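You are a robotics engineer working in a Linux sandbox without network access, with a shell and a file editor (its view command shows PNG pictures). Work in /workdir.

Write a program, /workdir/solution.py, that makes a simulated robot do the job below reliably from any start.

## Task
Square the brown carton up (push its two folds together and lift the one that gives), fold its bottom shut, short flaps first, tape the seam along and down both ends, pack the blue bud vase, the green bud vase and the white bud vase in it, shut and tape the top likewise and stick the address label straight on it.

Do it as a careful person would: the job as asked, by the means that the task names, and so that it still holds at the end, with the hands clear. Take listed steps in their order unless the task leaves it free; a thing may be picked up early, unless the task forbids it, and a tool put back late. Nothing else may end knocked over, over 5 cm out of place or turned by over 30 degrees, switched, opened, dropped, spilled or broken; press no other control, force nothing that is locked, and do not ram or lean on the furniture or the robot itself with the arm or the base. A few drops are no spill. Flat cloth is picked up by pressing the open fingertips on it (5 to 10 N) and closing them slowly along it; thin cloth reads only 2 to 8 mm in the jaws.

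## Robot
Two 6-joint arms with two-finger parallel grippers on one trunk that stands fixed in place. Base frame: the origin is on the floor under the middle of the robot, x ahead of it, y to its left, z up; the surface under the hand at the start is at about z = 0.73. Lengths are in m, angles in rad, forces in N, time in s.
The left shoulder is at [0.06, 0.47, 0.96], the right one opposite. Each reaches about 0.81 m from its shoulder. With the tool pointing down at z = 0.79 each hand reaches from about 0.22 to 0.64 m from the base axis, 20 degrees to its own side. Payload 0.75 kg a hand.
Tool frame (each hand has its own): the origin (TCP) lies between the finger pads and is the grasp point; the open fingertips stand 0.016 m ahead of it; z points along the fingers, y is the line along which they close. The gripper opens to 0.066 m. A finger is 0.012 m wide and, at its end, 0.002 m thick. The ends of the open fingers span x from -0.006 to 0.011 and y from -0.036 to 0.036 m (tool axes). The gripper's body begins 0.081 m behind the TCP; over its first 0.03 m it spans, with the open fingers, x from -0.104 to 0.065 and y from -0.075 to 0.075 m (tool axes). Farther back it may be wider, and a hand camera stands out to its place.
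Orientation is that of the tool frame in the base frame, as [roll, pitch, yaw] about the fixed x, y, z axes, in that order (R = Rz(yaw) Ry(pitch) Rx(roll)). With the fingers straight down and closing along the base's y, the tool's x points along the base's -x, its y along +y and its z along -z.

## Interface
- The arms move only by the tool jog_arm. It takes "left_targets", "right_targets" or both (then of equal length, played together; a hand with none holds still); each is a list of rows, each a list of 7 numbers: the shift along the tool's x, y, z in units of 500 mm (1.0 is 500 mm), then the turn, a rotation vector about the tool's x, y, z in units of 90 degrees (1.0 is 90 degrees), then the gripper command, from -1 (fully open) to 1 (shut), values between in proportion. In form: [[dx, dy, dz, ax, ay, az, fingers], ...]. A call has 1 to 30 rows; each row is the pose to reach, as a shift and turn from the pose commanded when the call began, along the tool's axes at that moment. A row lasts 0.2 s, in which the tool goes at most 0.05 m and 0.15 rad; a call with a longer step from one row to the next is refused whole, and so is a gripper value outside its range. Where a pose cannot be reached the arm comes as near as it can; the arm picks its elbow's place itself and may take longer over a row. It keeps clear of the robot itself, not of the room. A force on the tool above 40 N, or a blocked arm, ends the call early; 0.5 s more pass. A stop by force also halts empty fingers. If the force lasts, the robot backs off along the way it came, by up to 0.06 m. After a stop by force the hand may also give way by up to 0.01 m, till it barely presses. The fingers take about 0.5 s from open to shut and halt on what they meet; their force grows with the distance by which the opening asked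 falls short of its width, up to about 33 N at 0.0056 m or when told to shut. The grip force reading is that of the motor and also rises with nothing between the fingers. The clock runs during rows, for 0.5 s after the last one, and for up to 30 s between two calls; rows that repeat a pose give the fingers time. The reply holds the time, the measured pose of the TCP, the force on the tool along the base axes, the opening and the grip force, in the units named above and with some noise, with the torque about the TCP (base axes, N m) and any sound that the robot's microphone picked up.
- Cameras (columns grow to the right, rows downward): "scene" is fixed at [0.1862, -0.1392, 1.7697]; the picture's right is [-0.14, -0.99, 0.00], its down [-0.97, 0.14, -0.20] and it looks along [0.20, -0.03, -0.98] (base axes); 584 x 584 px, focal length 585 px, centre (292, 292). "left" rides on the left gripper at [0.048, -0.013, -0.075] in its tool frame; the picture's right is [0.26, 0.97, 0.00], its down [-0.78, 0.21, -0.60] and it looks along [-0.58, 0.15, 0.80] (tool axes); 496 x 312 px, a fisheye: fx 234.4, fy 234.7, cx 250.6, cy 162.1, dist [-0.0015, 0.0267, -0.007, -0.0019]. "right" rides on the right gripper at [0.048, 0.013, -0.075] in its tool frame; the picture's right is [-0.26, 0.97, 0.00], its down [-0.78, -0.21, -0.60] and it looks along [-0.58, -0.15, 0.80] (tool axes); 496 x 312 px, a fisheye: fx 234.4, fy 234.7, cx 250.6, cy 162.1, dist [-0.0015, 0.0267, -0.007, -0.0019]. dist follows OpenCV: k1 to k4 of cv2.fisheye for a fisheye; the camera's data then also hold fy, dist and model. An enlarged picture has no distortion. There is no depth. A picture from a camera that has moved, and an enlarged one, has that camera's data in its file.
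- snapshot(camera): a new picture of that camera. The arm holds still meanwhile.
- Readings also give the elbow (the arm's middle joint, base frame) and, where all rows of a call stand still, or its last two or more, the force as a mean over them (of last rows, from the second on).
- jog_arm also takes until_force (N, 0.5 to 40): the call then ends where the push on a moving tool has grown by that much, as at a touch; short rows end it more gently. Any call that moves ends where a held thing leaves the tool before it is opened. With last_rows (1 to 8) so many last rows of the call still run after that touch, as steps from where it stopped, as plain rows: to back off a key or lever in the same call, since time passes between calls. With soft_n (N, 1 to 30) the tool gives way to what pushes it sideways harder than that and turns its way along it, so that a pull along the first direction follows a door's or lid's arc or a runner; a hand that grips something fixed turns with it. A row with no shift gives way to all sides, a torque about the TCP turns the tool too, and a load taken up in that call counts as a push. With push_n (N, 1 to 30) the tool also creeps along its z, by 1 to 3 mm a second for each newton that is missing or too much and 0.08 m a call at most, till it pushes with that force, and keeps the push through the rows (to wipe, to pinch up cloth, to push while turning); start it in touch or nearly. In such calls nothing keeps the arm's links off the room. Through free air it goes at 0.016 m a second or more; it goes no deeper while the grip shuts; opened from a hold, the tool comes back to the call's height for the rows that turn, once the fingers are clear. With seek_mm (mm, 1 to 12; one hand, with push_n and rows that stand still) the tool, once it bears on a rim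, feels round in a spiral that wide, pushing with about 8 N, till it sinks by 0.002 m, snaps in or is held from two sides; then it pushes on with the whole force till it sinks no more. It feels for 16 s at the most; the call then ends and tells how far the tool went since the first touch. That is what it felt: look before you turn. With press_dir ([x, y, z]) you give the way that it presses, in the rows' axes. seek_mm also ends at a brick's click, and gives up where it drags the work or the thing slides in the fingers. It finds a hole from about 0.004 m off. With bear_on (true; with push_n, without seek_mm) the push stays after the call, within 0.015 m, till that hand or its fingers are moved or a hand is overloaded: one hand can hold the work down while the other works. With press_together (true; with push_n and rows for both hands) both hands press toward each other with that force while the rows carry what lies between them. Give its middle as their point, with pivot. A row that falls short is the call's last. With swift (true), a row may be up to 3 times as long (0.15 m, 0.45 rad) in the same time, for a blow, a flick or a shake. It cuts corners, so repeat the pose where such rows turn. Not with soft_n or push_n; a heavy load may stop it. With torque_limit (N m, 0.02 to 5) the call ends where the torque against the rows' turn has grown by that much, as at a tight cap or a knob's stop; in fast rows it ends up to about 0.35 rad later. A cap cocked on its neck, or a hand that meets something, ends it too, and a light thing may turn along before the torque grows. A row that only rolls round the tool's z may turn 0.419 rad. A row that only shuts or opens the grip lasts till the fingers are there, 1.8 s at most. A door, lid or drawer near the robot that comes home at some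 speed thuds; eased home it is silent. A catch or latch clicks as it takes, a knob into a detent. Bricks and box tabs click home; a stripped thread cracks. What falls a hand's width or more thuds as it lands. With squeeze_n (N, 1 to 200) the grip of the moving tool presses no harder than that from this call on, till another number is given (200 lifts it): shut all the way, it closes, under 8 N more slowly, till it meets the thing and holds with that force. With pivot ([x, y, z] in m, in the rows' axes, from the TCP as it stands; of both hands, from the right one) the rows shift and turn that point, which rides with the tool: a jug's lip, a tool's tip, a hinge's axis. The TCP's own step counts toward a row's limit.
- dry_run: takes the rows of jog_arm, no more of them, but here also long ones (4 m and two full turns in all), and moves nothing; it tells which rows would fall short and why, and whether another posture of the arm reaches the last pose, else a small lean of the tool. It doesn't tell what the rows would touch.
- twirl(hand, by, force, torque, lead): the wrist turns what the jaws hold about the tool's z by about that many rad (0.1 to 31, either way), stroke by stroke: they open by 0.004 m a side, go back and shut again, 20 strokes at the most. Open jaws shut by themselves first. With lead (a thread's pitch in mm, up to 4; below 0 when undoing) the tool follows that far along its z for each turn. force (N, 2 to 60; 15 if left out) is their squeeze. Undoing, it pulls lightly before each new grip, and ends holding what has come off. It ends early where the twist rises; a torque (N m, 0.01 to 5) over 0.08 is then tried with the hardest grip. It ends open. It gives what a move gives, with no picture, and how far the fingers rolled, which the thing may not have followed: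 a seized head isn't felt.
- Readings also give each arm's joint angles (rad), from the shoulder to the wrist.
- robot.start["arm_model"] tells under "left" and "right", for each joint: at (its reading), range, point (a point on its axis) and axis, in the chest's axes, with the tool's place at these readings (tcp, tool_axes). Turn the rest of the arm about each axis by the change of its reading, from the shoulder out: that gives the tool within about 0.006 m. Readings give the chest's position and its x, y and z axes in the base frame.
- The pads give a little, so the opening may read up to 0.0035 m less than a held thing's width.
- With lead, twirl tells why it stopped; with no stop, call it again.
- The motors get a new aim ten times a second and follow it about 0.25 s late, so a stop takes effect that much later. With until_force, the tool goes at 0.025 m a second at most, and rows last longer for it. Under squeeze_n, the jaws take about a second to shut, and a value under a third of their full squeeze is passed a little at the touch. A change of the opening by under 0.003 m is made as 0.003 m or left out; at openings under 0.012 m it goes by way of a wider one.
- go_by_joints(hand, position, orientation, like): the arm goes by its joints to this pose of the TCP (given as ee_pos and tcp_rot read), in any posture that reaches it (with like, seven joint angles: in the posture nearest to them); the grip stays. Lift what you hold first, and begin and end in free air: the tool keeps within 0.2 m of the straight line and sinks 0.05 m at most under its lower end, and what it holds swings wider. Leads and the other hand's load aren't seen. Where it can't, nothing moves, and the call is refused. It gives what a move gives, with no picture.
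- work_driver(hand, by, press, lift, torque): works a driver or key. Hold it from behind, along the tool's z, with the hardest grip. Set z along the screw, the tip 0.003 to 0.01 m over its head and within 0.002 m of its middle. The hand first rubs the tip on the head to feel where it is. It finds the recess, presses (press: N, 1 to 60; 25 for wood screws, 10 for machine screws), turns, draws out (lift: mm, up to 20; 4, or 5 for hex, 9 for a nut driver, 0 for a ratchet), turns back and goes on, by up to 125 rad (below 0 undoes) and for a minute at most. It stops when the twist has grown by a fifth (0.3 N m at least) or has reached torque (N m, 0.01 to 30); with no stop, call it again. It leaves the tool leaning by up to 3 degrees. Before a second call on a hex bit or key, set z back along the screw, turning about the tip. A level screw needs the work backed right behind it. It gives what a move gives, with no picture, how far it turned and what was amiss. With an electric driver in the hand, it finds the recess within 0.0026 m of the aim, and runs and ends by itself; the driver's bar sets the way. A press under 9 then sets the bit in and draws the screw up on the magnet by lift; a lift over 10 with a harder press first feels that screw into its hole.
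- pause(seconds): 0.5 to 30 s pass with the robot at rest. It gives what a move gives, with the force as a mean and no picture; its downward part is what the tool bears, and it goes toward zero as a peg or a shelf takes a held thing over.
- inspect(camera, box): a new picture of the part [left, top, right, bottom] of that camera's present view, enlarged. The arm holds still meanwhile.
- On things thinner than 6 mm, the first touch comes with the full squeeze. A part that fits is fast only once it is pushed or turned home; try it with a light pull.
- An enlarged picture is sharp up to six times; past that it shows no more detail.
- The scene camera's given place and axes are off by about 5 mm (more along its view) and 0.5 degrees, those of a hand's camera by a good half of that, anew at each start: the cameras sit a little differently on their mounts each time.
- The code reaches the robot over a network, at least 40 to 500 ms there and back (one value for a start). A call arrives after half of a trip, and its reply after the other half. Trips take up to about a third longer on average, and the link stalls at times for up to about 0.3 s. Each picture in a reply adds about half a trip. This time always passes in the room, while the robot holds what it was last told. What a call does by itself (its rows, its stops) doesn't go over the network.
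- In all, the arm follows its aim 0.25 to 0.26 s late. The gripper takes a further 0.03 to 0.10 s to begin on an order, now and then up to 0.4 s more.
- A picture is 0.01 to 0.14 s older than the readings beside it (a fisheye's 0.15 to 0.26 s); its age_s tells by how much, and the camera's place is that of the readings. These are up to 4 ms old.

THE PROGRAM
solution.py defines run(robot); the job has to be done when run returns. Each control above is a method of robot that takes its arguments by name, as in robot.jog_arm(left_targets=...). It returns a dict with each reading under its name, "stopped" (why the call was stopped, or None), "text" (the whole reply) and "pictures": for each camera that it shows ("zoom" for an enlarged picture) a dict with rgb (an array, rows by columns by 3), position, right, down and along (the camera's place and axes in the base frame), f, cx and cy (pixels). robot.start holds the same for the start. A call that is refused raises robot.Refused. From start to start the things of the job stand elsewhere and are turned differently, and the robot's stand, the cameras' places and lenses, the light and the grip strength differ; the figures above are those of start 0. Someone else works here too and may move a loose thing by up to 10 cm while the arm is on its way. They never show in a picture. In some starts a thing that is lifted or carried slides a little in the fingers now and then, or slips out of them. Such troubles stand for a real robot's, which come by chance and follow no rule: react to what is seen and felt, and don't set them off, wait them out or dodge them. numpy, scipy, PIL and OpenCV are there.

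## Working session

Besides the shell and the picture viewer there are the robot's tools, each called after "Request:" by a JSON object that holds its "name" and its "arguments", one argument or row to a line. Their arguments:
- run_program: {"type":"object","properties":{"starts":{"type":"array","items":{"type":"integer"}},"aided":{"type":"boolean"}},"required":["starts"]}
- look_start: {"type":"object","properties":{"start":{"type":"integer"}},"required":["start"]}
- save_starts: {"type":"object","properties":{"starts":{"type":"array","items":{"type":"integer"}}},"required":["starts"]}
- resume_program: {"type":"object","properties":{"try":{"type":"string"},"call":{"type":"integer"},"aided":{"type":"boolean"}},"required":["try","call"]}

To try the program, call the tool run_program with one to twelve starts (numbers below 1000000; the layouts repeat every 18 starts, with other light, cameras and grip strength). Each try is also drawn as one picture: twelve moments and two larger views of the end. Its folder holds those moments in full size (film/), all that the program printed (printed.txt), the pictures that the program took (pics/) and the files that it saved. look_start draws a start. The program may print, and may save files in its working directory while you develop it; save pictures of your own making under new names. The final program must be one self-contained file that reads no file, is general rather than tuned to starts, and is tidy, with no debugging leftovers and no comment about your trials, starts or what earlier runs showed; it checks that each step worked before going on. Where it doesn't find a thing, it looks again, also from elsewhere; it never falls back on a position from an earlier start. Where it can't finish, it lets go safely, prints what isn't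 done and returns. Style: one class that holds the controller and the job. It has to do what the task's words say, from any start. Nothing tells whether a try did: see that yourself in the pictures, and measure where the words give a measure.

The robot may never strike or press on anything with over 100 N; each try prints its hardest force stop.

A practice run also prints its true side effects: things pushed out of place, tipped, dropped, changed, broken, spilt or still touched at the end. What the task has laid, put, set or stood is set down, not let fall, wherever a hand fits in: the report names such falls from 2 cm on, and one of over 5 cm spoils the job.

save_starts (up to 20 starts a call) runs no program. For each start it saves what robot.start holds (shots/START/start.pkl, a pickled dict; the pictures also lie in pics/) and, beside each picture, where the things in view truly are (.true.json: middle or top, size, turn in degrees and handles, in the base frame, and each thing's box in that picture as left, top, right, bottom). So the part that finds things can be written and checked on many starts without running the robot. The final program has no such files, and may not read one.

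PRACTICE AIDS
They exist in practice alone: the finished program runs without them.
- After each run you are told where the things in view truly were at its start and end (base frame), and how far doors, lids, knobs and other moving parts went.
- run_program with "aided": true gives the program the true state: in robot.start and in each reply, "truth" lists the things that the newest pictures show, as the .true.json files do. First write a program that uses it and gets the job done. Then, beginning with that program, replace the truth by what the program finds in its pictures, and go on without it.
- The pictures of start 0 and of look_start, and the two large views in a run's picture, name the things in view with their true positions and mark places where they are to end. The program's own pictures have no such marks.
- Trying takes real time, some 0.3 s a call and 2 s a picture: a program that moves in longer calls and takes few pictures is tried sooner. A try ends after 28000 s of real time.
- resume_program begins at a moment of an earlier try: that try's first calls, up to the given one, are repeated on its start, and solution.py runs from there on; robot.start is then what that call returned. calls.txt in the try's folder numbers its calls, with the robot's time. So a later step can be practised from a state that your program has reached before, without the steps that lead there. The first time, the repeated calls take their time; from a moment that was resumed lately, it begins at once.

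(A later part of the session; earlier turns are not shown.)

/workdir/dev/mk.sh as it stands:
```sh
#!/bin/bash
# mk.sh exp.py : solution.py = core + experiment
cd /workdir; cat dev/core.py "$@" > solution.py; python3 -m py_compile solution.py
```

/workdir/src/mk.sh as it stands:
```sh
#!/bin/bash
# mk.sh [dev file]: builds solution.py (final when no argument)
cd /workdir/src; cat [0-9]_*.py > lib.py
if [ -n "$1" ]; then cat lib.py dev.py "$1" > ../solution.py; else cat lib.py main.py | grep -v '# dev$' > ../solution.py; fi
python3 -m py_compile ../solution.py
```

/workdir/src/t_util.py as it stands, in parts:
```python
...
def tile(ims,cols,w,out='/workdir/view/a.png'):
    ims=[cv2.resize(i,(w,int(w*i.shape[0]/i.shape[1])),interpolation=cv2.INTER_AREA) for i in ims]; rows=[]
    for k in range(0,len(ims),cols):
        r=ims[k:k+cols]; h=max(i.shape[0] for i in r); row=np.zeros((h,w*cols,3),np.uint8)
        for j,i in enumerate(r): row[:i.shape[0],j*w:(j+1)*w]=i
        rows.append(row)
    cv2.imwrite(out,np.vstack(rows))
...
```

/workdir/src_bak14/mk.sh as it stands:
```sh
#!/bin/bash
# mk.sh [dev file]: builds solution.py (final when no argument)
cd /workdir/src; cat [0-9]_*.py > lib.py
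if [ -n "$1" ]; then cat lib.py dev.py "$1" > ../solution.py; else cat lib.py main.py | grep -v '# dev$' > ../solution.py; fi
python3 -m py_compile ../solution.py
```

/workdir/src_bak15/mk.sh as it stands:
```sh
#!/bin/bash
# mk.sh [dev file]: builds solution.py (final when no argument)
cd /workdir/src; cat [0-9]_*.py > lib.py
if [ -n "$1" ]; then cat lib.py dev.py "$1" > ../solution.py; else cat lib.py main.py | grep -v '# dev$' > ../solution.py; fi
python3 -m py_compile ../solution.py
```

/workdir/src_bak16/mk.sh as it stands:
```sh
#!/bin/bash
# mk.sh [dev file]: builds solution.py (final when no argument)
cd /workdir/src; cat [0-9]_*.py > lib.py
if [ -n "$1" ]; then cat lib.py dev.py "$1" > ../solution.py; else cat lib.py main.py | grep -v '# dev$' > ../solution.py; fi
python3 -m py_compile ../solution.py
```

View /workdir/runs/160_start4091/film.png

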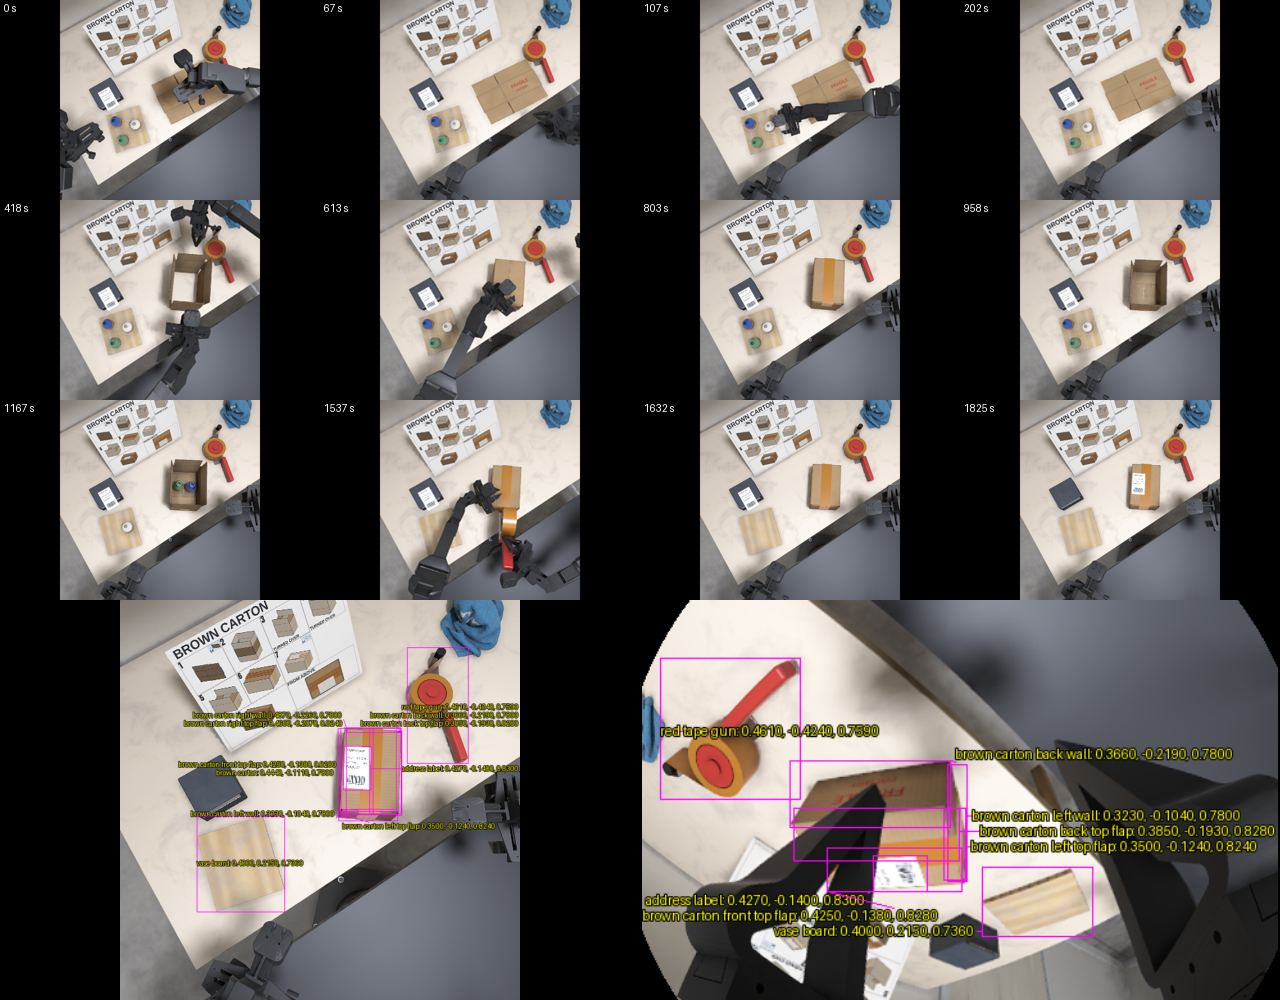

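```bash
cd /workdir/src && ./mk.sh && cd .. && md5sum solution.py && cp solution.py /workdir/final_v17.py && cp -r src src_bak17 && tail -14 solution.py
```

```text
70db25885b48c8fe5e3feca757881dc6  solution.py
                ('sticking the label on', self.stick_label),
                ('laying the tape gun back', self.return_gun)]

    def work(self):
        steps = self.steps()
        for k, (name, step) in enumerate(steps):
            if not self.attempt(name, step):
                print('Not done: ' + ', '.join(name for name, _ in steps[k:]) + '.')
                return
        print('The carton is packed, taped and labelled.')


def run(robot):
    Packer(robot).work()
```

Request:
{"name": "run_program", "arguments": {
  "starts": [4094,4095,4096,4097,4098,4099]
}}

```text
start 4094: the program ran to its end; ended at 1257 s after 858 calls; force stops 3, the hardest at 40 N; side effects: none; picture: runs/161_start4094/film.png
truly, at the start (base frame, m): brown carton middle [0.401, -0.127, 0.732], turned -82.0 degrees; bud vase middle [0.348, 0.215, 0.777], turned 75.0 degrees; brown carton inside top [0.359, -0.133, 0.798], turned -82.0 degrees; bud vase middle [0.331, 0.12, 0.777], turned 75.0 degrees; bud vase middle [0.42, 0.15, 0.777], turned 75.0 degrees; address label middle [0.538, 0.106, 0.805], turned -89.0 degrees; brown carton left bottom flap middle [0.319, -0.103, 0.738], turned to 0.0 degrees (shut 90.0, open 0.0); brown carton front bottom flap middle [0.321, -0.138, 0.732], turned to 0.0 degrees (shut 90.0, open 0.0); brown carton left wall middle [0.396, -0.092, 0.738], turned to 2.0 degrees (shut 90.0, open 0.0); brown carton back bottom flap middle [0.339, -0.267, 0.74], turned to 0.0 degrees (shut 90.0, open 0.0); vase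 board middle [0.377, 0.157, 0.736], turned -105.0 degrees; brown carton back wall middle [0.42, -0.255, 0.74], turned to 178.0 degrees (shut 90.0, open 0.0); brown carton left top flap middle [0.473, -0.081, 0.738], turned to 0.0 degrees (shut 90.0, open 0.0); brown carton front top flap middle [0.482, -0.115, 0.732], turned to 0.0 degrees (shut 90.0, open 0.0); label feeder middle [0.57, 0.106, 0.767], turned -89.0 degrees; brown carton back top flap middle [0.5, -0.244, 0.74], turned to 0.0 degrees (shut 90.0, open 0.0)
truly, at the end (base frame, m): brown carton middle [0.363, -0.222, 0.844], turned -37.0 degrees; bud vase middle [0.348, 0.215, 0.777], turned 75.0 degrees; brown carton inside top [0.404, -0.168, 0.886], turned -37.0 degrees; bud vase middle [0.331, 0.12, 0.777], turned 75.0 degrees; bud vase middle [0.42, 0.15, 0.777], turned 75.0 degrees; address label middle [0.538, 0.106, 0.805], turned -89.0 degrees; brown carton front bottom flap middle [0.383, -0.195, 0.892], turned to 90.3 degrees (shut 90.0, open 0.0); brown carton left bottom flap middle [0.349, -0.127, 0.888], turned to 90.0 degrees (shut 90.0, open 0.0); brown carton left wall middle [0.323, -0.107, 0.844], turned to 89.4 degrees (shut 90.0, open 0.0); brown carton back bottom flap middle [0.425, -0.142, 0.892], turned to 90.4 degrees (shut 90.0, open 0.0); brown carton front top flap middle [0.364, -0.221, 0.763], turned to 0.5 degrees (shut 90.0, open 0.0); brown carton right bottom flap middle [0.459, -0.21, 0.888], turned to 90.0 degrees (shut 90.0, open 0.0); brown carton left top flap middle [0.323, -0.107, 0.767], turned to -0.0 degrees (shut 90.0, open 0.0); brown carton back wall middle [0.445, -0.116, 0.844], turned to 90.6 degrees (shut 90.0, open 0.0); vase board middle [0.377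, 0.157, 0.736], turned -105.0 degrees; brown carton right wall middle [0.485, -0.23, 0.844], turned to 89.4 degrees (shut 90.0, open 0.0)
truly, parts that move: brown carton left bottom flap turns from 90 (shut) to 0 (open) degrees: 0 at the start, 0 to 138.5 on the way, 90 at the end; brown carton front bottom flap turns from 90 (shut) to 0 (open) degrees: 0 at the start, -22.2 to 90.4 on the way, 90.3 at the end; brown carton left wall turns from 90 (shut) to 0 (open) degrees: 2 at the start, 2 to 135 on the way, 89.4 at the end; brown carton back bottom flap turns from 90 (shut) to 0 (open) degrees: 0 at the start, -25.9 to 90.4 on the way, 90.4 at the end; brown carton back wall turns from 90 (shut) to 0 (open) degrees: 178 at the start, 45 to 178 on the way, 90.6 at the end; brown carton left top flap turns from 90 (shut) to 0 (open) degrees: 0 at the start, 0 to 0 on the way, -0 at the end; brown carton front top flap turns from 90 (shut) to 0 (open) degrees: 0 at the start, -0.2 to 2.4 on the way, 0.5 at the end; brown carton back top flap turns from 90 (shut) to 0 (open) degrees: 0 at the start, -0.2 to 0.7 on the way, 0.5 at the end
Trouble with shutting and taping the bottom: the tape did not stick to the wall.
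Trouble with shutting and taping the bottom: the tape does not cover the seam and both ends.
Trouble with shutting and taping the bottom: an arm was stopped: stopped in row 3 (right hand): the force on the tool passed its limit at 40 N (the readings are from after the stop); the commanded pose is now the measured one.
Trouble with shutting and taping the bottom: the tape did not stick to the wall.
Not done: shutting and taping the bottom, turning the carton over, spreading the top flaps, packing the blue vase, packing the green vase, packing the white vase, folding the short top flaps, shutting and taping the top, sticking the label on, laying the tape gun back.

start 4095: the program ran to its end; ended at 1773 s after 1117 calls; force stops 0; side effects: none; picture: runs/161_start4095/film.png
truly, at the start (base frame, m): brown carton middle [0.46, -0.075, 0.732], turned -105.0 degrees; bud vase middle [0.406, 0.235, 0.777], turned 1.0 degrees; brown carton inside top [0.419, -0.064, 0.798], turned -105.0 degrees; bud vase middle [0.311, 0.224, 0.777], turned 1.0 degrees; bud vase middle [0.366, 0.148, 0.777], turned 1.0 degrees; address label middle [0.553, 0.205, 0.805], turned -90.0 degrees; vase board middle [0.359, 0.191, 0.736], turned -179.0 degrees; brown carton front bottom flap middle [0.381, -0.054, 0.732], turned to 0.0 degrees (shut 90.0, open 0.0); brown carton left bottom flap middle [0.394, -0.021, 0.738], turned to 0.0 degrees (shut 90.0, open 0.0); label feeder middle [0.585, 0.205, 0.767], turned -90.0 degrees; brown carton back bottom flap middle [0.349, -0.18, 0.74], turned to 0.0 degrees (shut 90.0, open 0.0); brown carton left wall middle [0.469, -0.041, 0.738], turned to 2.0 degrees (shut 90.0, open 0.0); brown carton back wall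 middle [0.428, -0.201, 0.74], turned to 178.0 degrees (shut 90.0, open 0.0); brown carton left top flap middle [0.544, -0.06, 0.738], turned to 0.0 degrees (shut 90.0, open 0.0); brown carton front top flap middle [0.539, -0.095, 0.732], turned to 0.0 degrees (shut 90.0, open 0.0); brown carton back top flap middle [0.506, -0.221, 0.74], turned to 0.0 degrees (shut 90.0, open 0.0)
truly, at the end (base frame, m): brown carton middle [0.457, -0.114, 0.78], turned -39.0 degrees; address label middle [0.439, -0.141, 0.83], turned -128.0 degrees; brown carton back top flap middle [0.394, -0.193, 0.828], turned to 89.5 degrees (shut 90.0, open 0.0); brown carton left top flap middle [0.362, -0.123, 0.824], turned to 90.0 degrees (shut 90.0, open 0.0); brown carton back wall middle [0.373, -0.218, 0.78], turned to 90.5 degrees (shut 90.0, open 0.0); brown carton left wall middle [0.336, -0.102, 0.78], turned to 89.5 degrees (shut 90.0, open 0.0); vase board middle [0.359, 0.191, 0.736], turned -179.0 degrees; brown carton front top flap middle [0.436, -0.14, 0.828], turned to 90.4 degrees (shut 90.0, open 0.0); brown carton right top flap middle [0.468, -0.21, 0.824], turned to 90.1 degrees (shut 90.0, open 0.0); brown carton right wall middle [0.493, -0.231, 0.78], turned to 89.5 degrees (shut 90.0, open 0.0); red tape gun middle [0.458, -0.397, 0.759], turned -5.0 degrees
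truly, parts that move: brown carton front bottom flap turns from 90 (shut) to 0 (open) degrees: 0 at the start, -25.6 to 90.4 on the way, 90 at the end; brown carton left bottom flap turns from 90 (shut) to 0 (open) degrees: 0 at the start, 0 to 139.1 on the way, 89.7 at the end; brown carton back bottom flap turns from 90 (shut) to 0 (open) degrees: 0 at the start, -24.8 to 90.4 on the way, 90 at the end; brown carton left wall turns from 90 (shut) to 0 (open) degrees: 2 at the start, 2 to 135 on the way, 89.5 at the end; brown carton back wall turns from 90 (shut) to 0 (open) degrees: 178 at the start, 45 to 178 on the way, 90.5 at the end; brown carton left top flap turns from 90 (shut) to 0 (open) degrees: 0 at the start, 0 to 140.7 on the way, 90 at the end; brown carton front top flap turns from 90 (shut) to 0 (open) degrees: 0 at the start, -25.3 to 90.4 on the way, 90.4 at the end; brown carton back top flap turns from 90 (shut) to 0 (open) degrees: 0 at the start, -28.1 to 90.4 on the way, 89.5 at the end
The carton is packed, taped and labelled.

start 4096: the program ran to its end; ended at 1667 s after 1140 calls; force stops 0; side effects: none; picture: runs/161_start4096/film.png
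truly, at the start (base frame, m): brown carton middle [0.365, -0.179, 0.732], turned -77.0 degrees; bud vase middle [0.392, 0.193, 0.777], turned -6.0 degrees; brown carton inside top [0.324, -0.188, 0.798], turned -77.0 degrees; bud vase middle [0.295, 0.196, 0.777], turned -6.0 degrees; bud vase middle [0.34, 0.112, 0.777], turned -6.0 degrees; address label middle [0.503, 0.055, 0.805], turned -90.0 degrees; brown carton left wall middle [0.358, -0.145, 0.738], turned to 2.0 degrees (shut 90.0, open 0.0); brown carton left bottom flap middle [0.282, -0.162, 0.738], turned to 0.0 degrees (shut 90.0, open 0.0); vase board middle [0.339, 0.156, 0.736], turned 174.0 degrees; brown carton front bottom flap middle [0.286, -0.197, 0.732], turned to 0.0 degrees (shut 90.0, open 0.0); brown carton left top flap middle [0.433, -0.128, 0.738], turned to 0.0 degrees (shut 90.0, open 0.0); brown carton front top flap middle [0.445, -0.161, 0.732], turned to 0.0 degrees (shut 90.0, open 0.0); brown carton back wall middle [0.394, -0.306, 0.74], turned to 178.0 degrees (shut 90.0, open 0.0); label feeder middle [0.535, 0.055, 0.767], turned -90.0 degrees; brown carton back bottom flap middle [0.314, -0.324, 0.74], turned to 0.0 degrees (shut 90.0, open 0.0); brown carton back top flap middle [0.473, -0.288, 0.74], turned to 0.0 degrees (shut 90.0, open 0.0)
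truly, at the end (base frame, m): brown carton middle [0.435, -0.112, 0.78], turned -39.0 degrees; brown carton inside top [0.393, -0.164, 0.738], turned -39.0 degrees; address label middle [0.417, -0.142, 0.83], turned -127.0 degrees; brown carton back top flap middle [0.372, -0.191, 0.828], turned to 89.8 degrees (shut 90.0, open 0.0); brown carton left top flap middle [0.339, -0.122, 0.824], turned to 90.0 degrees (shut 90.0, open 0.0); brown carton back wall middle [0.352, -0.217, 0.78], turned to 90.3 degrees (shut 90.0, open 0.0); brown carton left wall middle [0.313, -0.101, 0.78], turned to 89.7 degrees (shut 90.0, open 0.0); brown carton front top flap middle [0.414, -0.138, 0.828], turned to 90.4 degrees (shut 90.0, open 0.0); vase board middle [0.344, 0.194, 0.736], turned 174.0 degrees; brown carton right top flap middle [0.447, -0.207, 0.824], turned to 90.1 degrees (shut 90.0, open 0.0); brown carton right wall middle [0.473, -0.228, 0.78], turned to 89.7 degrees (shut 90.0, open 0.0); red tape gun middle [0.407, -0.508, 0.759], turned 9.0 degrees
truly, parts that move: brown carton left wall turns from 90 (shut) to 0 (open) degrees: 2 at the start, 2 to 135 on the way, 89.7 at the end; brown carton left bottom flap turns from 90 (shut) to 0 (open) degrees: 0 at the start, 0 to 139.4 on the way, 89.7 at the end; brown carton front bottom flap turns from 90 (shut) to 0 (open) degrees: 0 at the start, -19.6 to 90.8 on the way, 90 at the end; brown carton left top flap turns from 90 (shut) to 0 (open) degrees: 0 at the start, 0 to 138.1 on the way, 90 at the end; brown carton front top flap turns from 90 (shut) to 0 (open) degrees: 0 at the start, -25.2 to 90.4 on the way, 90.4 at the end; brown carton back wall turns from 90 (shut) to 0 (open) degrees: 178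 at the start, 45 to 178 on the way, 90.3 at the end; brown carton back bottom flap turns from 90 (shut) to 0 (open) degrees: 0 at the start, -31.1 to 90.8 on the way, 90 at the end; brown carton back top flap turns from 90 (shut) to 0 (open) degrees: 0 at the start, -24.5 to 90.4 on the way, 89.8 at the end
The carton is packed, taped and labelled.

start 4097: the program ran to its end; ended at 1459 s after 1004 calls; force stops 0; side effects: none; picture: runs/161_start4097/film.png
truly, at the start (base frame, m): brown carton middle [0.388, -0.334, 0.732], turned -63.0 degrees; bud vase middle [0.373, 0.011, 0.777], turned -93.0 degrees; brown carton inside top [0.351, -0.353, 0.798], turned -63.0 degrees; bud vase middle [0.371, 0.107, 0.777], turned -93.0 degrees; bud vase middle [0.29, 0.058, 0.777], turned -93.0 degrees; address label middle [0.477, -0.059, 0.805], turned -80.0 degrees; vase board middle [0.333, 0.061, 0.736], turned 87.0 degrees; brown carton left top flap middle [0.441, -0.267, 0.738], turned to 0.0 degrees (shut 90.0, open 0.0); brown carton front top flap middle [0.46, -0.296, 0.732], turned to 0.0 degrees (shut 90.0, open 0.0); brown carton left wall middle [0.372, -0.302, 0.738], turned to 2.0 degrees (shut 90.0, open 0.0); brown carton back top flap middle [0.52, -0.412, 0.74], turned to 0.0 degrees (shut 90.0, open 0.0); brown carton back wall middle [0.448, -0.449, 0.74], turned to 178.0 degrees (shut 90.0, open 0.0); label feeder middle [0.508, -0.054, 0.767], turned -80.0 degrees; brown carton left bottom flap middle [0.303, -0.338, 0.738], turned to 0.0 degrees (shut 90.0, open 0.0); brown carton front bottom flap middle [0.316, -0.371, 0.732], turned to 0.0 degrees (shut 90.0, open 0.0); brown carton back bottom flap middle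 [0.376, -0.486, 0.74], turned to 0.0 degrees (shut 90.0, open 0.0)
truly, at the end (base frame, m): brown carton middle [0.434, -0.155, 0.78], turned -38.0 degrees; address label middle [0.413, -0.186, 0.83], turned -127.0 degrees; brown carton left top flap middle [0.34, -0.165, 0.824], turned to 90.0 degrees (shut 90.0, open 0.0); brown carton back top flap middle [0.373, -0.234, 0.828], turned to 90.0 degrees (shut 90.0, open 0.0); brown carton left wall middle [0.313, -0.145, 0.78], turned to 89.3 degrees (shut 90.0, open 0.0); brown carton back wall middle [0.353, -0.261, 0.78], turned to 90.7 degrees (shut 90.0, open 0.0); brown carton front top flap middle [0.414, -0.181, 0.828], turned to 90.4 degrees (shut 90.0, open 0.0); brown carton right top flap middle [0.447, -0.25, 0.824], turned to 90.0 degrees (shut 90.0, open 0.0); vase board middle [0.333, 0.061, 0.736], turned 87.0 degrees; brown carton right wall middle [0.474, -0.271, 0.78], turned to 89.3 degrees (shut 90.0, open 0.0)
truly, parts that move: brown carton left top flap turns from 90 (shut) to 0 (open) degrees: 0 at the start, 0 to 138.1 on the way, 90 at the end; brown carton front top flap turns from 90 (shut) to 0 (open) degrees: 0 at the start, -28.4 to 90.4 on the way, 90.4 at the end; brown carton left wall turns from 90 (shut) to 0 (open) degrees: 2 at the start, 2 to 135 on the way, 89.3 at the end; brown carton back top flap turns from 90 (shut) to 0 (open) degrees: 0 at the start, -25.2 to 90.4 on the way, 90 at the end; brown carton back wall turns from 90 (shut) to 0 (open) degrees: 178 at the start, 45 to 178 on the way, 90.7 at the end; brown carton left bottom flap turns from 90 (shut) to 0 (open) degrees: 0 at the start, 0 to 140.6 on the way, 89.7 at the end; brown carton front bottom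 flap turns from 90 (shut) to 0 (open) degrees: 0 at the start, -23.2 to 90.4 on the way, 90 at the end; brown carton back bottom flap turns from 90 (shut) to 0 (open) degrees: 0 at the start, -30.8 to 90.4 on the way, 90 at the end
The carton is packed, taped and labelled.

start 4098: the program ran to its end; ended at 2028 s after 1063 calls; force stops 0; side effects: none; picture: runs/161_start4098/film.png
truly, at the start (base frame, m): brown carton middle [0.361, -0.284, 0.732], turned -46.0 degrees; bud vase middle [0.359, -0.016, 0.777], turned -98.0 degrees; brown carton inside top [0.331, -0.313, 0.798], turned -46.0 degrees; bud vase middle [0.364, 0.08, 0.777], turned -98.0 degrees; bud vase middle [0.28, 0.039, 0.777], turned -98.0 degrees; address label middle [0.491, -0.092, 0.805], turned -92.0 degrees; brown carton left wall middle [0.337, -0.258, 0.738], turned to 2.0 degrees (shut 90.0, open 0.0); brown carton left bottom flap middle [0.281, -0.312, 0.738], turned to 0.0 degrees (shut 90.0, open 0.0); brown carton front bottom flap middle [0.303, -0.34, 0.732], turned to 0.1 degrees (shut 90.0, open 0.0); vase board middle [0.323, 0.038, 0.736], turned 82.0 degrees; brown carton back wall middle [0.451, -0.378, 0.74], turned to 178.0 degrees (shut 90.0, open 0.0); brown carton back bottom flap middle [0.392, -0.434, 0.74], turned to 0.0 degrees (shut 90.0, open 0.0); brown carton left top flap middle [0.393, -0.205, 0.738], turned to 0.0 degrees (shut 90.0, open 0.0); brown carton front top flap middle [0.42, -0.228, 0.732], turned to 0.0 degrees (shut 90.0, open 0.0); brown carton back top flap middle [0.51, -0.321, 0.74], turned to -0.2 degrees (shut 90.0, open 0.0); label feeder middle [0.523, -0.093, 0.767], turned -92.0 degrees
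truly, at the end (base frame, m): brown carton middle [0.434, -0.163, 0.78], turned -41.0 degrees; address label middle [0.414, -0.193, 0.83], turned -129.0 degrees; brown carton left top flap middle [0.34, -0.169, 0.824], turned to 90.1 degrees (shut 90.0, open 0.0); brown carton back top flap middle [0.37, -0.241, 0.828], turned to 89.6 degrees (shut 90.0, open 0.0); brown carton left wall middle [0.314, -0.148, 0.78], turned to 89.2 degrees (shut 90.0, open 0.0); brown carton back wall middle [0.348, -0.266, 0.78], turned to 90.8 degrees (shut 90.0, open 0.0); brown carton front top flap middle [0.413, -0.188, 0.828], turned to 90.4 degrees (shut 90.0, open 0.0); brown carton right top flap middle [0.443, -0.26, 0.824], turned to 90.1 degrees (shut 90.0, open 0.0); vase board middle [0.323, 0.038, 0.736], turned 82.0 degrees; brown carton right wall middle [0.469, -0.281, 0.78], turned to 89.2 degrees (shut 90.0, open 0.0)
truly, parts that move: brown carton left wall turns from 90 (shut) to 0 (open) degrees: 2 at the start, 2 to 135 on the way, 89.2 at the end; brown carton left bottom flap turns from 90 (shut) to 0 (open) degrees: 0 at the start, 0 to 138.3 on the way, 89.6 at the end; brown carton front bottom flap turns from 90 (shut) to 0 (open) degrees: 0.1 at the start, -19.9 to 90.5 on the way, 90 at the end; brown carton back wall turns from 90 (shut) to 0 (open) degrees: 178 at the start, 45 to 178 on the way, 90.8 at the end; brown carton back bottom flap turns from 90 (shut) to 0 (open) degrees: 0 at the start, -30.1 to 90.4 on the way, 90 at the end; brown carton left top flap turns from 90 (shut) to 0 (open) degrees: 0 at the start, 0 to 139 on the way, 90.1 at the end; brown carton front top flap turns from 90 (shut) to 0 (open) degrees: 0 at the start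, -23.1 to 90.4 on the way, 90.4 at the end; brown carton back top flap turns from 90 (shut) to 0 (open) degrees: -0.2 at the start, -24.3 to 90.4 on the way, 89.6 at the end
The carton is packed, taped and labelled.

start 4099: the program ran to its end; ended at 1663 s after 1139 calls; force stops 0; side effects: none; picture: runs/161_start4099/film.png
truly, at the start (base frame, m): brown carton middle [0.443, -0.182, 0.732], turned -98.0 degrees; bud vase middle [0.311, 0.107, 0.777], turned 106.0 degrees; brown carton inside top [0.401, -0.176, 0.798], turned -98.0 degrees; bud vase middle [0.346, 0.017, 0.777], turned 106.0 degrees; bud vase middle [0.406, 0.09, 0.777], turned 106.0 degrees; address label middle [0.527, 0.005, 0.805], turned -84.0 degrees; brown carton left bottom flap middle [0.371, -0.137, 0.738], turned to 0.0 degrees (shut 90.0, open 0.0); brown carton front bottom flap middle [0.362, -0.171, 0.732], turned to 0.0 degrees (shut 90.0, open 0.0); brown carton left wall middle [0.447, -0.147, 0.738], turned to 2.0 degrees (shut 90.0, open 0.0); brown carton back bottom flap middle [0.345, -0.3, 0.74], turned to 0.0 degrees (shut 90.0, open 0.0); brown carton back wall middle [0.425, -0.311, 0.74], turned to 178.0 degrees (shut 90.0, open 0.0); brown carton left top flap middle [0.524, -0.157, 0.738], turned to 0.0 degrees (shut 90.0, open 0.0); brown carton front top flap middle [0.523, -0.193, 0.732], turned to 0.0 degrees (shut 90.0, open 0.0); brown carton back top flap middle [0.506, -0.321, 0.74], turned to 0.0 degrees (shut 90.0, open 0.0); vase board middle [0.366, 0.073, 0.736], turned -74.0 degrees; label feeder middle [0.559, 0.008, 0.767], turned -84.0 degrees
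truly, at the end (base frame, m): brown carton middle [0.443, -0.116, 0.78], turned -42.0 degrees; address label middle [0.421, -0.144, 0.83], turned -131.0 degrees; brown carton back top flap middle [0.377, -0.193, 0.828], turned to 89.8 degrees (shut 90.0, open 0.0); brown carton left top flap middle [0.348, -0.121, 0.824], turned to 90.1 degrees (shut 90.0, open 0.0); brown carton back wall middle [0.355, -0.217, 0.78], turned to 90.9 degrees (shut 90.0, open 0.0); brown carton left wall middle [0.323, -0.099, 0.78], turned to 89.1 degrees (shut 90.0, open 0.0); brown carton front top flap middle [0.421, -0.141, 0.828], turned to 90.4 degrees (shut 90.0, open 0.0); brown carton right top flap middle [0.45, -0.213, 0.824], turned to 90.1 degrees (shut 90.0, open 0.0); vase board middle [0.355, 0.111, 0.736], turned -74.0 degrees; brown carton right wall middle [0.475, -0.235, 0.78], turned to 89.1 degrees (shut 90.0, open 0.0)
truly, parts that move: brown carton left bottom flap turns from 90 (shut) to 0 (open) degrees: 0 at the start, 0 to 140.4 on the way, 89.6 at the end; brown carton front bottom flap turns from 90 (shut) to 0 (open) degrees: 0 at the start, -21.2 to 90.4 on the way, 90 at the end; brown carton left wall turns from 90 (shut) to 0 (open) degrees: 2 at the start, 2 to 135 on the way, 89.1 at the end; brown carton back bottom flap turns from 90 (shut) to 0 (open) degrees: 0 at the start, -29.3 to 90.4 on the way, 90 at the end; brown carton back wall turns from 90 (shut) to 0 (open) degrees: 178 at the start, 45 to 178 on the way, 90.9 at the end; brown carton left top flap turns from 90 (shut) to 0 (open) degrees: 0 at the start, 0 to 139.3 on the way, 90.1 at the end; brown carton front top flap turns from 90 (shut) to 0 (open) degrees: 0 at the start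, -26 to 90.4 on the way, 90.4 at the end; brown carton back top flap turns from 90 (shut) to 0 (open) degrees: 0 at the start, -23.8 to 90.4 on the way, 89.8 at the end
Trouble with packing the white vase: the white vase has been moved.
The carton is packed, taped and labelled.
```

```bash
cd /workdir; ls runs/161_start4094 runs/161_start4094/film; ls runs/161_start4094/pics | wc -l; sed -n 1,3p runs/161_start4094/calls.txt | cut -c1-300; grep -n "stopped\|heard" runs/161_start4094/calls.txt | cut -c1-220 | head -60; cat src/t31.py
```

```text
runs/161_start4094:
calls.txt
film
film.png
pics
printed.txt
solution.py

runs/161_start4094/film:
00_0s.png
01_44s.png
02_85s.png
03_124s.png
04_219s.png
05_312s.png
06_480s.png
07_624s.png
08_773s.png
09_875s.png
10_1046s.png
11_1257s.png
366
1 1.6 s go_by_joints
2 3.2 s go_by_joints
3 3.3 s snapshot
from t_util import *
import sys
V,D=light(sys.argv[1]); a,b=int(sys.argv[2]),int(sys.argv[3])
cams=sys.argv[6] if len(sys.argv)>6 else 'lrsz'
W=[v for v in V if a<=v['call']<=b and v['camera'][0] in cams]; print([(v['call'],v['camera'][0]) for v in W])
tile([draw(v,[]) for v in W],int(sys.argv[4]) if len(sys.argv)>4 else 4,int(sys.argv[5]) if len(sys.argv)>5 else 400)
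```

View /workdir/runs/161_start4094/film.png

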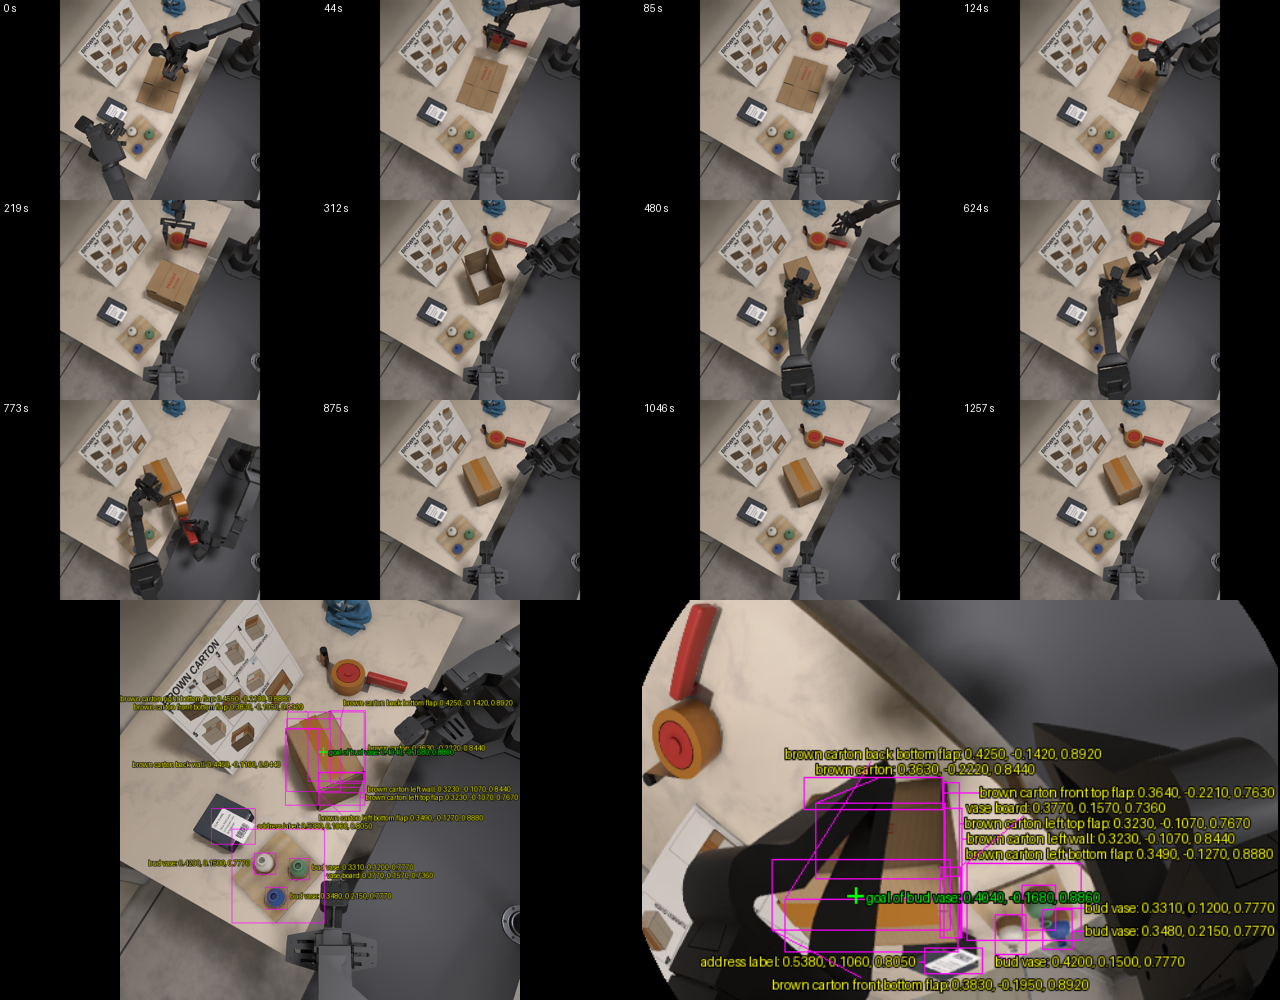

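```bash
cd /workdir/runs/161_start4094; ls pics | grep png | tr '\n' ' ' | sed 's/.png//g' | cut -c1-3000; echo; awk '$4=="snapshot"||$4=="inspect"{printf "%s@%d%s ", $1,$2,substr($4,1,1)}' calls.txt | cut -c1-3000; cat pics/$(ls pics | grep json | tail -1) | head -c 600; cat ../../src/t_util.py | head -60
```

```text
000_left 000_right 000_scene 003_scene 006_scene 007_zoom 010_left 014_left 019_left 022_left 028_left 032_left 037_right 041_right 046_right 050_right 055_right 060_right 063_scene 064_zoom 065_zoom 069_left 070_zoom 074_left 076_zoom 079_right 083_scene 087_zoom 095_scene 096_zoom 099_left 103_left 108_left 114_right 118_right 123_right 125_scene 126_zoom 132_zoom 155_right 159_right 161_zoom 164_scene 166_zoom 177_zoom 181_left 187_right 191_scene 194_zoom 197_left 201_right 209_zoom 219_zoom 223_left 229_right 233_scene 236_zoom 239_left 243_right 251_zoom 267_zoom 279_zoom 283_left 288_right 293_scene 296_zoom 299_left 303_right 310_zoom 320_zoom 324_right 331_right 337_right 338_zoom 342_right 349_right 353_right 357_right 361_right 365_right 369_right 385_scene 388_zoom 392_left 395_left 400_right 404_right 409_zoom 413_right 417_right 426_zoom 436_zoom 440_right 446_right 452_right 453_zoom 458_right 464_right 468_right 472_right 476_right 480_right 484_right 489_right 493_right 497_right 501_right 505_right 522_right 538_right 545_right 549_right 553_right 558_right 562_right 566_right 570_right 574_right 579_right 593_zoom 597_left 600_left 605_right 609_right 614_zoom 618_right 623_left 626_left 629_left 635_scene 638_zoom 641_left 644_left 648_right 652_right 657_zoom 660_right 665_left 668_left 671_left 679_zoom 688_zoom 692_right 698_right 704_right 705_zoom 710_right 716_right 720_right 724_right 728_right 735_right 739_right 762_scene 765_zoom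 769_left 772_left 777_right 781_right 790_zoom 797_zoom 801_left 805_left 810_right 814_right 819_zoom 822_right 827_left 830_left 833_left 840_zoom 850_zoom 854_right 860_right 866_right 867_zoom 871_right 877_right 881_right 885_right 889_right 894_right 898_right 

3@3s 6@5s 7@5i 10@8s 13@11s 17@17s 20@21s 25@28s 28@31s 32@36s 36@41s 40@47s 43@51s 47@57s 51@62s 54@66s 55@66i 56@72i 59@74s 60@75i 63@77s 65@79i 68@82s 71@85s 74@91i 81@103s 82@104i 85@107s 88@111s 92@117s 97@123s 101@128s 105@135s 107@137s 108@138i 113@154i 131@219s 135@224s 137@227i 140@229s 142@232i 152@248i 156@253s 161@258s 165@262s 168@264i 171@267s 175@271s 182@280i 191@299i 195@303s 200@309s 204@312s 207@314i 210@317s 214@321s 221@331i 235@377i 246@413i 250@418s 255@423s 259@427s 262@428i 265@432s 269@436s 276@446i 285@467i 289@473s 295@483s 301@491s 302@491i 306@503s 312@511s 316@514s 320@518s 324@522s 328@526s 332@530s 347@561s 350@563i 354@567s 357@571s 362@577s 366@582s 371@590i 374@593s 378@598s 387@612i 396@631i 400@637s 406@646s 412@655s 413@655i 417@667s 423@674s 427@678s 431@682s 435@685s 439@689s 443@693s 447@697s 451@700s 455@704s 459@708s 463@711s 480@733s 495@752s 502@765s 506@769s 510@772s 514@775s 518@779s 522@783s 526@786s 530@790s 535@798s 548@828i 552@832s 555@836s 560@842s 564@847s 569@854i 572@857s 577@862s 580@865s 583@868s 589@874s 592@876i 595@879s 598@882s 602@887s 606@893s 611@900i 614@902s 619@908s 622@910s 625@914s 632@925i 641@943i 645@949s 651@958s 657@966s 658@967i 662@979s 668@986s 672@989s 676@993s 680@997s 687@1003s 691@1007s 713@1046s 716@1048i 720@1052s 723@1055s 728@1061s 732@1067s 741@1081i 748@1094i 752@1098s 755@1102s 760@1108s 764@1113s 769@1121i 772@1124s 777@1129s 780@1132s 783@1135s 790@1146i 799@1165i 803@1170s 809@1180s 815@1188s 816@1188i 820@1201s 826@1208s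 830@1212s 834@1215s 838@1219s 842@1223s 846@1226s 
{"position": [0.5669, -0.3913, 1.0298], "right": [-0.4961, 0.6327, 0.5947], "down": [0.5895, -0.2573, 0.7656], "along": [0.6374, 0.7304, -0.2453], "f": 234.4, "cx": 250.6, "cy": 162.1, "fy": 234.7, "dist": [-0.0015, 0.0267, -0.007, -0.0019], "model": "fisheye", "age_s": 0.217}import sys,pickle,time,glob,json
sys.path.insert(0,'/workdir/dev')
from lay import things
sys.path.insert(0,'/workdir/src')
from lib import *
np.set_printoptions(precision=3,suppress=True,linewidth=200)
def prep(p,white=None):
    p=dict(p); 
    for k in('position','right','down','along'): p[k]=np.array(p[k])
    p['maps']=tint_maps(p['rgb'],table_colour(p) if white is None else white); return p
def draw(view,solids_list,crop=None):
    im=np.ascontiguousarray(view['rgb'][:,:,::-1])
    for solids in solids_list:
        for u in outline(view,solids,0.008)[1]: cv2.circle(im,(int(u[0]),int(u[1])),1,(255,0,255),-1)
    return im
def tile(ims,cols,w,out='/workdir/view/a.png'):
    ims=[cv2.resize(i,(w,int(w*i.shape[0]/i.shape[1])),interpolation=cv2.INTER_AREA) for i in ims]; rows=[]
    for k in range(0,len(ims),cols):
        r=ims[k:k+cols]; h=max(i.shape[0] for i in r); row=np.zeros((h,w*cols,3),np.uint8)
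        for j,i in enumerate(r): row[:i.shape[0],j*w:(j+1)*w]=i
        rows.append(row)
    cv2.imwrite(out,np.vstack(rows))
STARTS=list(range(18))+list(range(1001,1021))
def shots(run):
    D=pickle.load(open(f'/workdir/runs/{run}/shots.pkl','rb')); out=[]
    for v in D['shots']:
        v=dict(v); v['maps']=tint_maps(v['rgb'],v['white']); v['raw']=v; out.append(corrected(v,D['errors']))
    return out,D
def state(path): return pickle.load(open(f'/workdir/runs/{path}.pkl','rb'))
def obst(d,without=()): return [b for n,bs in d['blocks'].items() if n not in without for b in bs]
def light(run):
    D=pickle.load(open(f'/workdir/runs/{run}/shots.pkl','rb'))
    if not D['shots']:
        with open(f'/workdir/runs/{run}/shots.stream','rb') as f:
            while f.peek(1): D['shots'].append(pickle.load(f))
    return [corrected(v,D['errors']) for v in D['shots']],D
def mapped(v): return dict(v,maps=tint_maps(v['rgb'],v['white']))
```

```bash
cd /workdir/src; cat > t80.py <<'EOF'
from t_util import *
run=sys.argv[1]; names=sys.argv[4:]
ims=[]
for n in names:
    f=glob.glob(f'/workdir/runs/{run}/pics/{n}_*.png')[0]; im=cv2.imread(f); cv2.putText(im,n,(5,25),0,0.8,(0,255,255),2); ims.append(im)
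tile(ims,int(sys.argv[2]),int(sys.argv[3]))
EOF
python3 t80.py 161_start4094 4 420 342 349 353 357 361 365 369 392 400 417 458 464 468 472 476 480 484 489 493 497 501 505 522 538; cp ../view/a.png ../view/b.png; python3 t80.py 161_start4094 3 496 618 623 626 629 605 609 822 827 830
```

```text
(no output)
```

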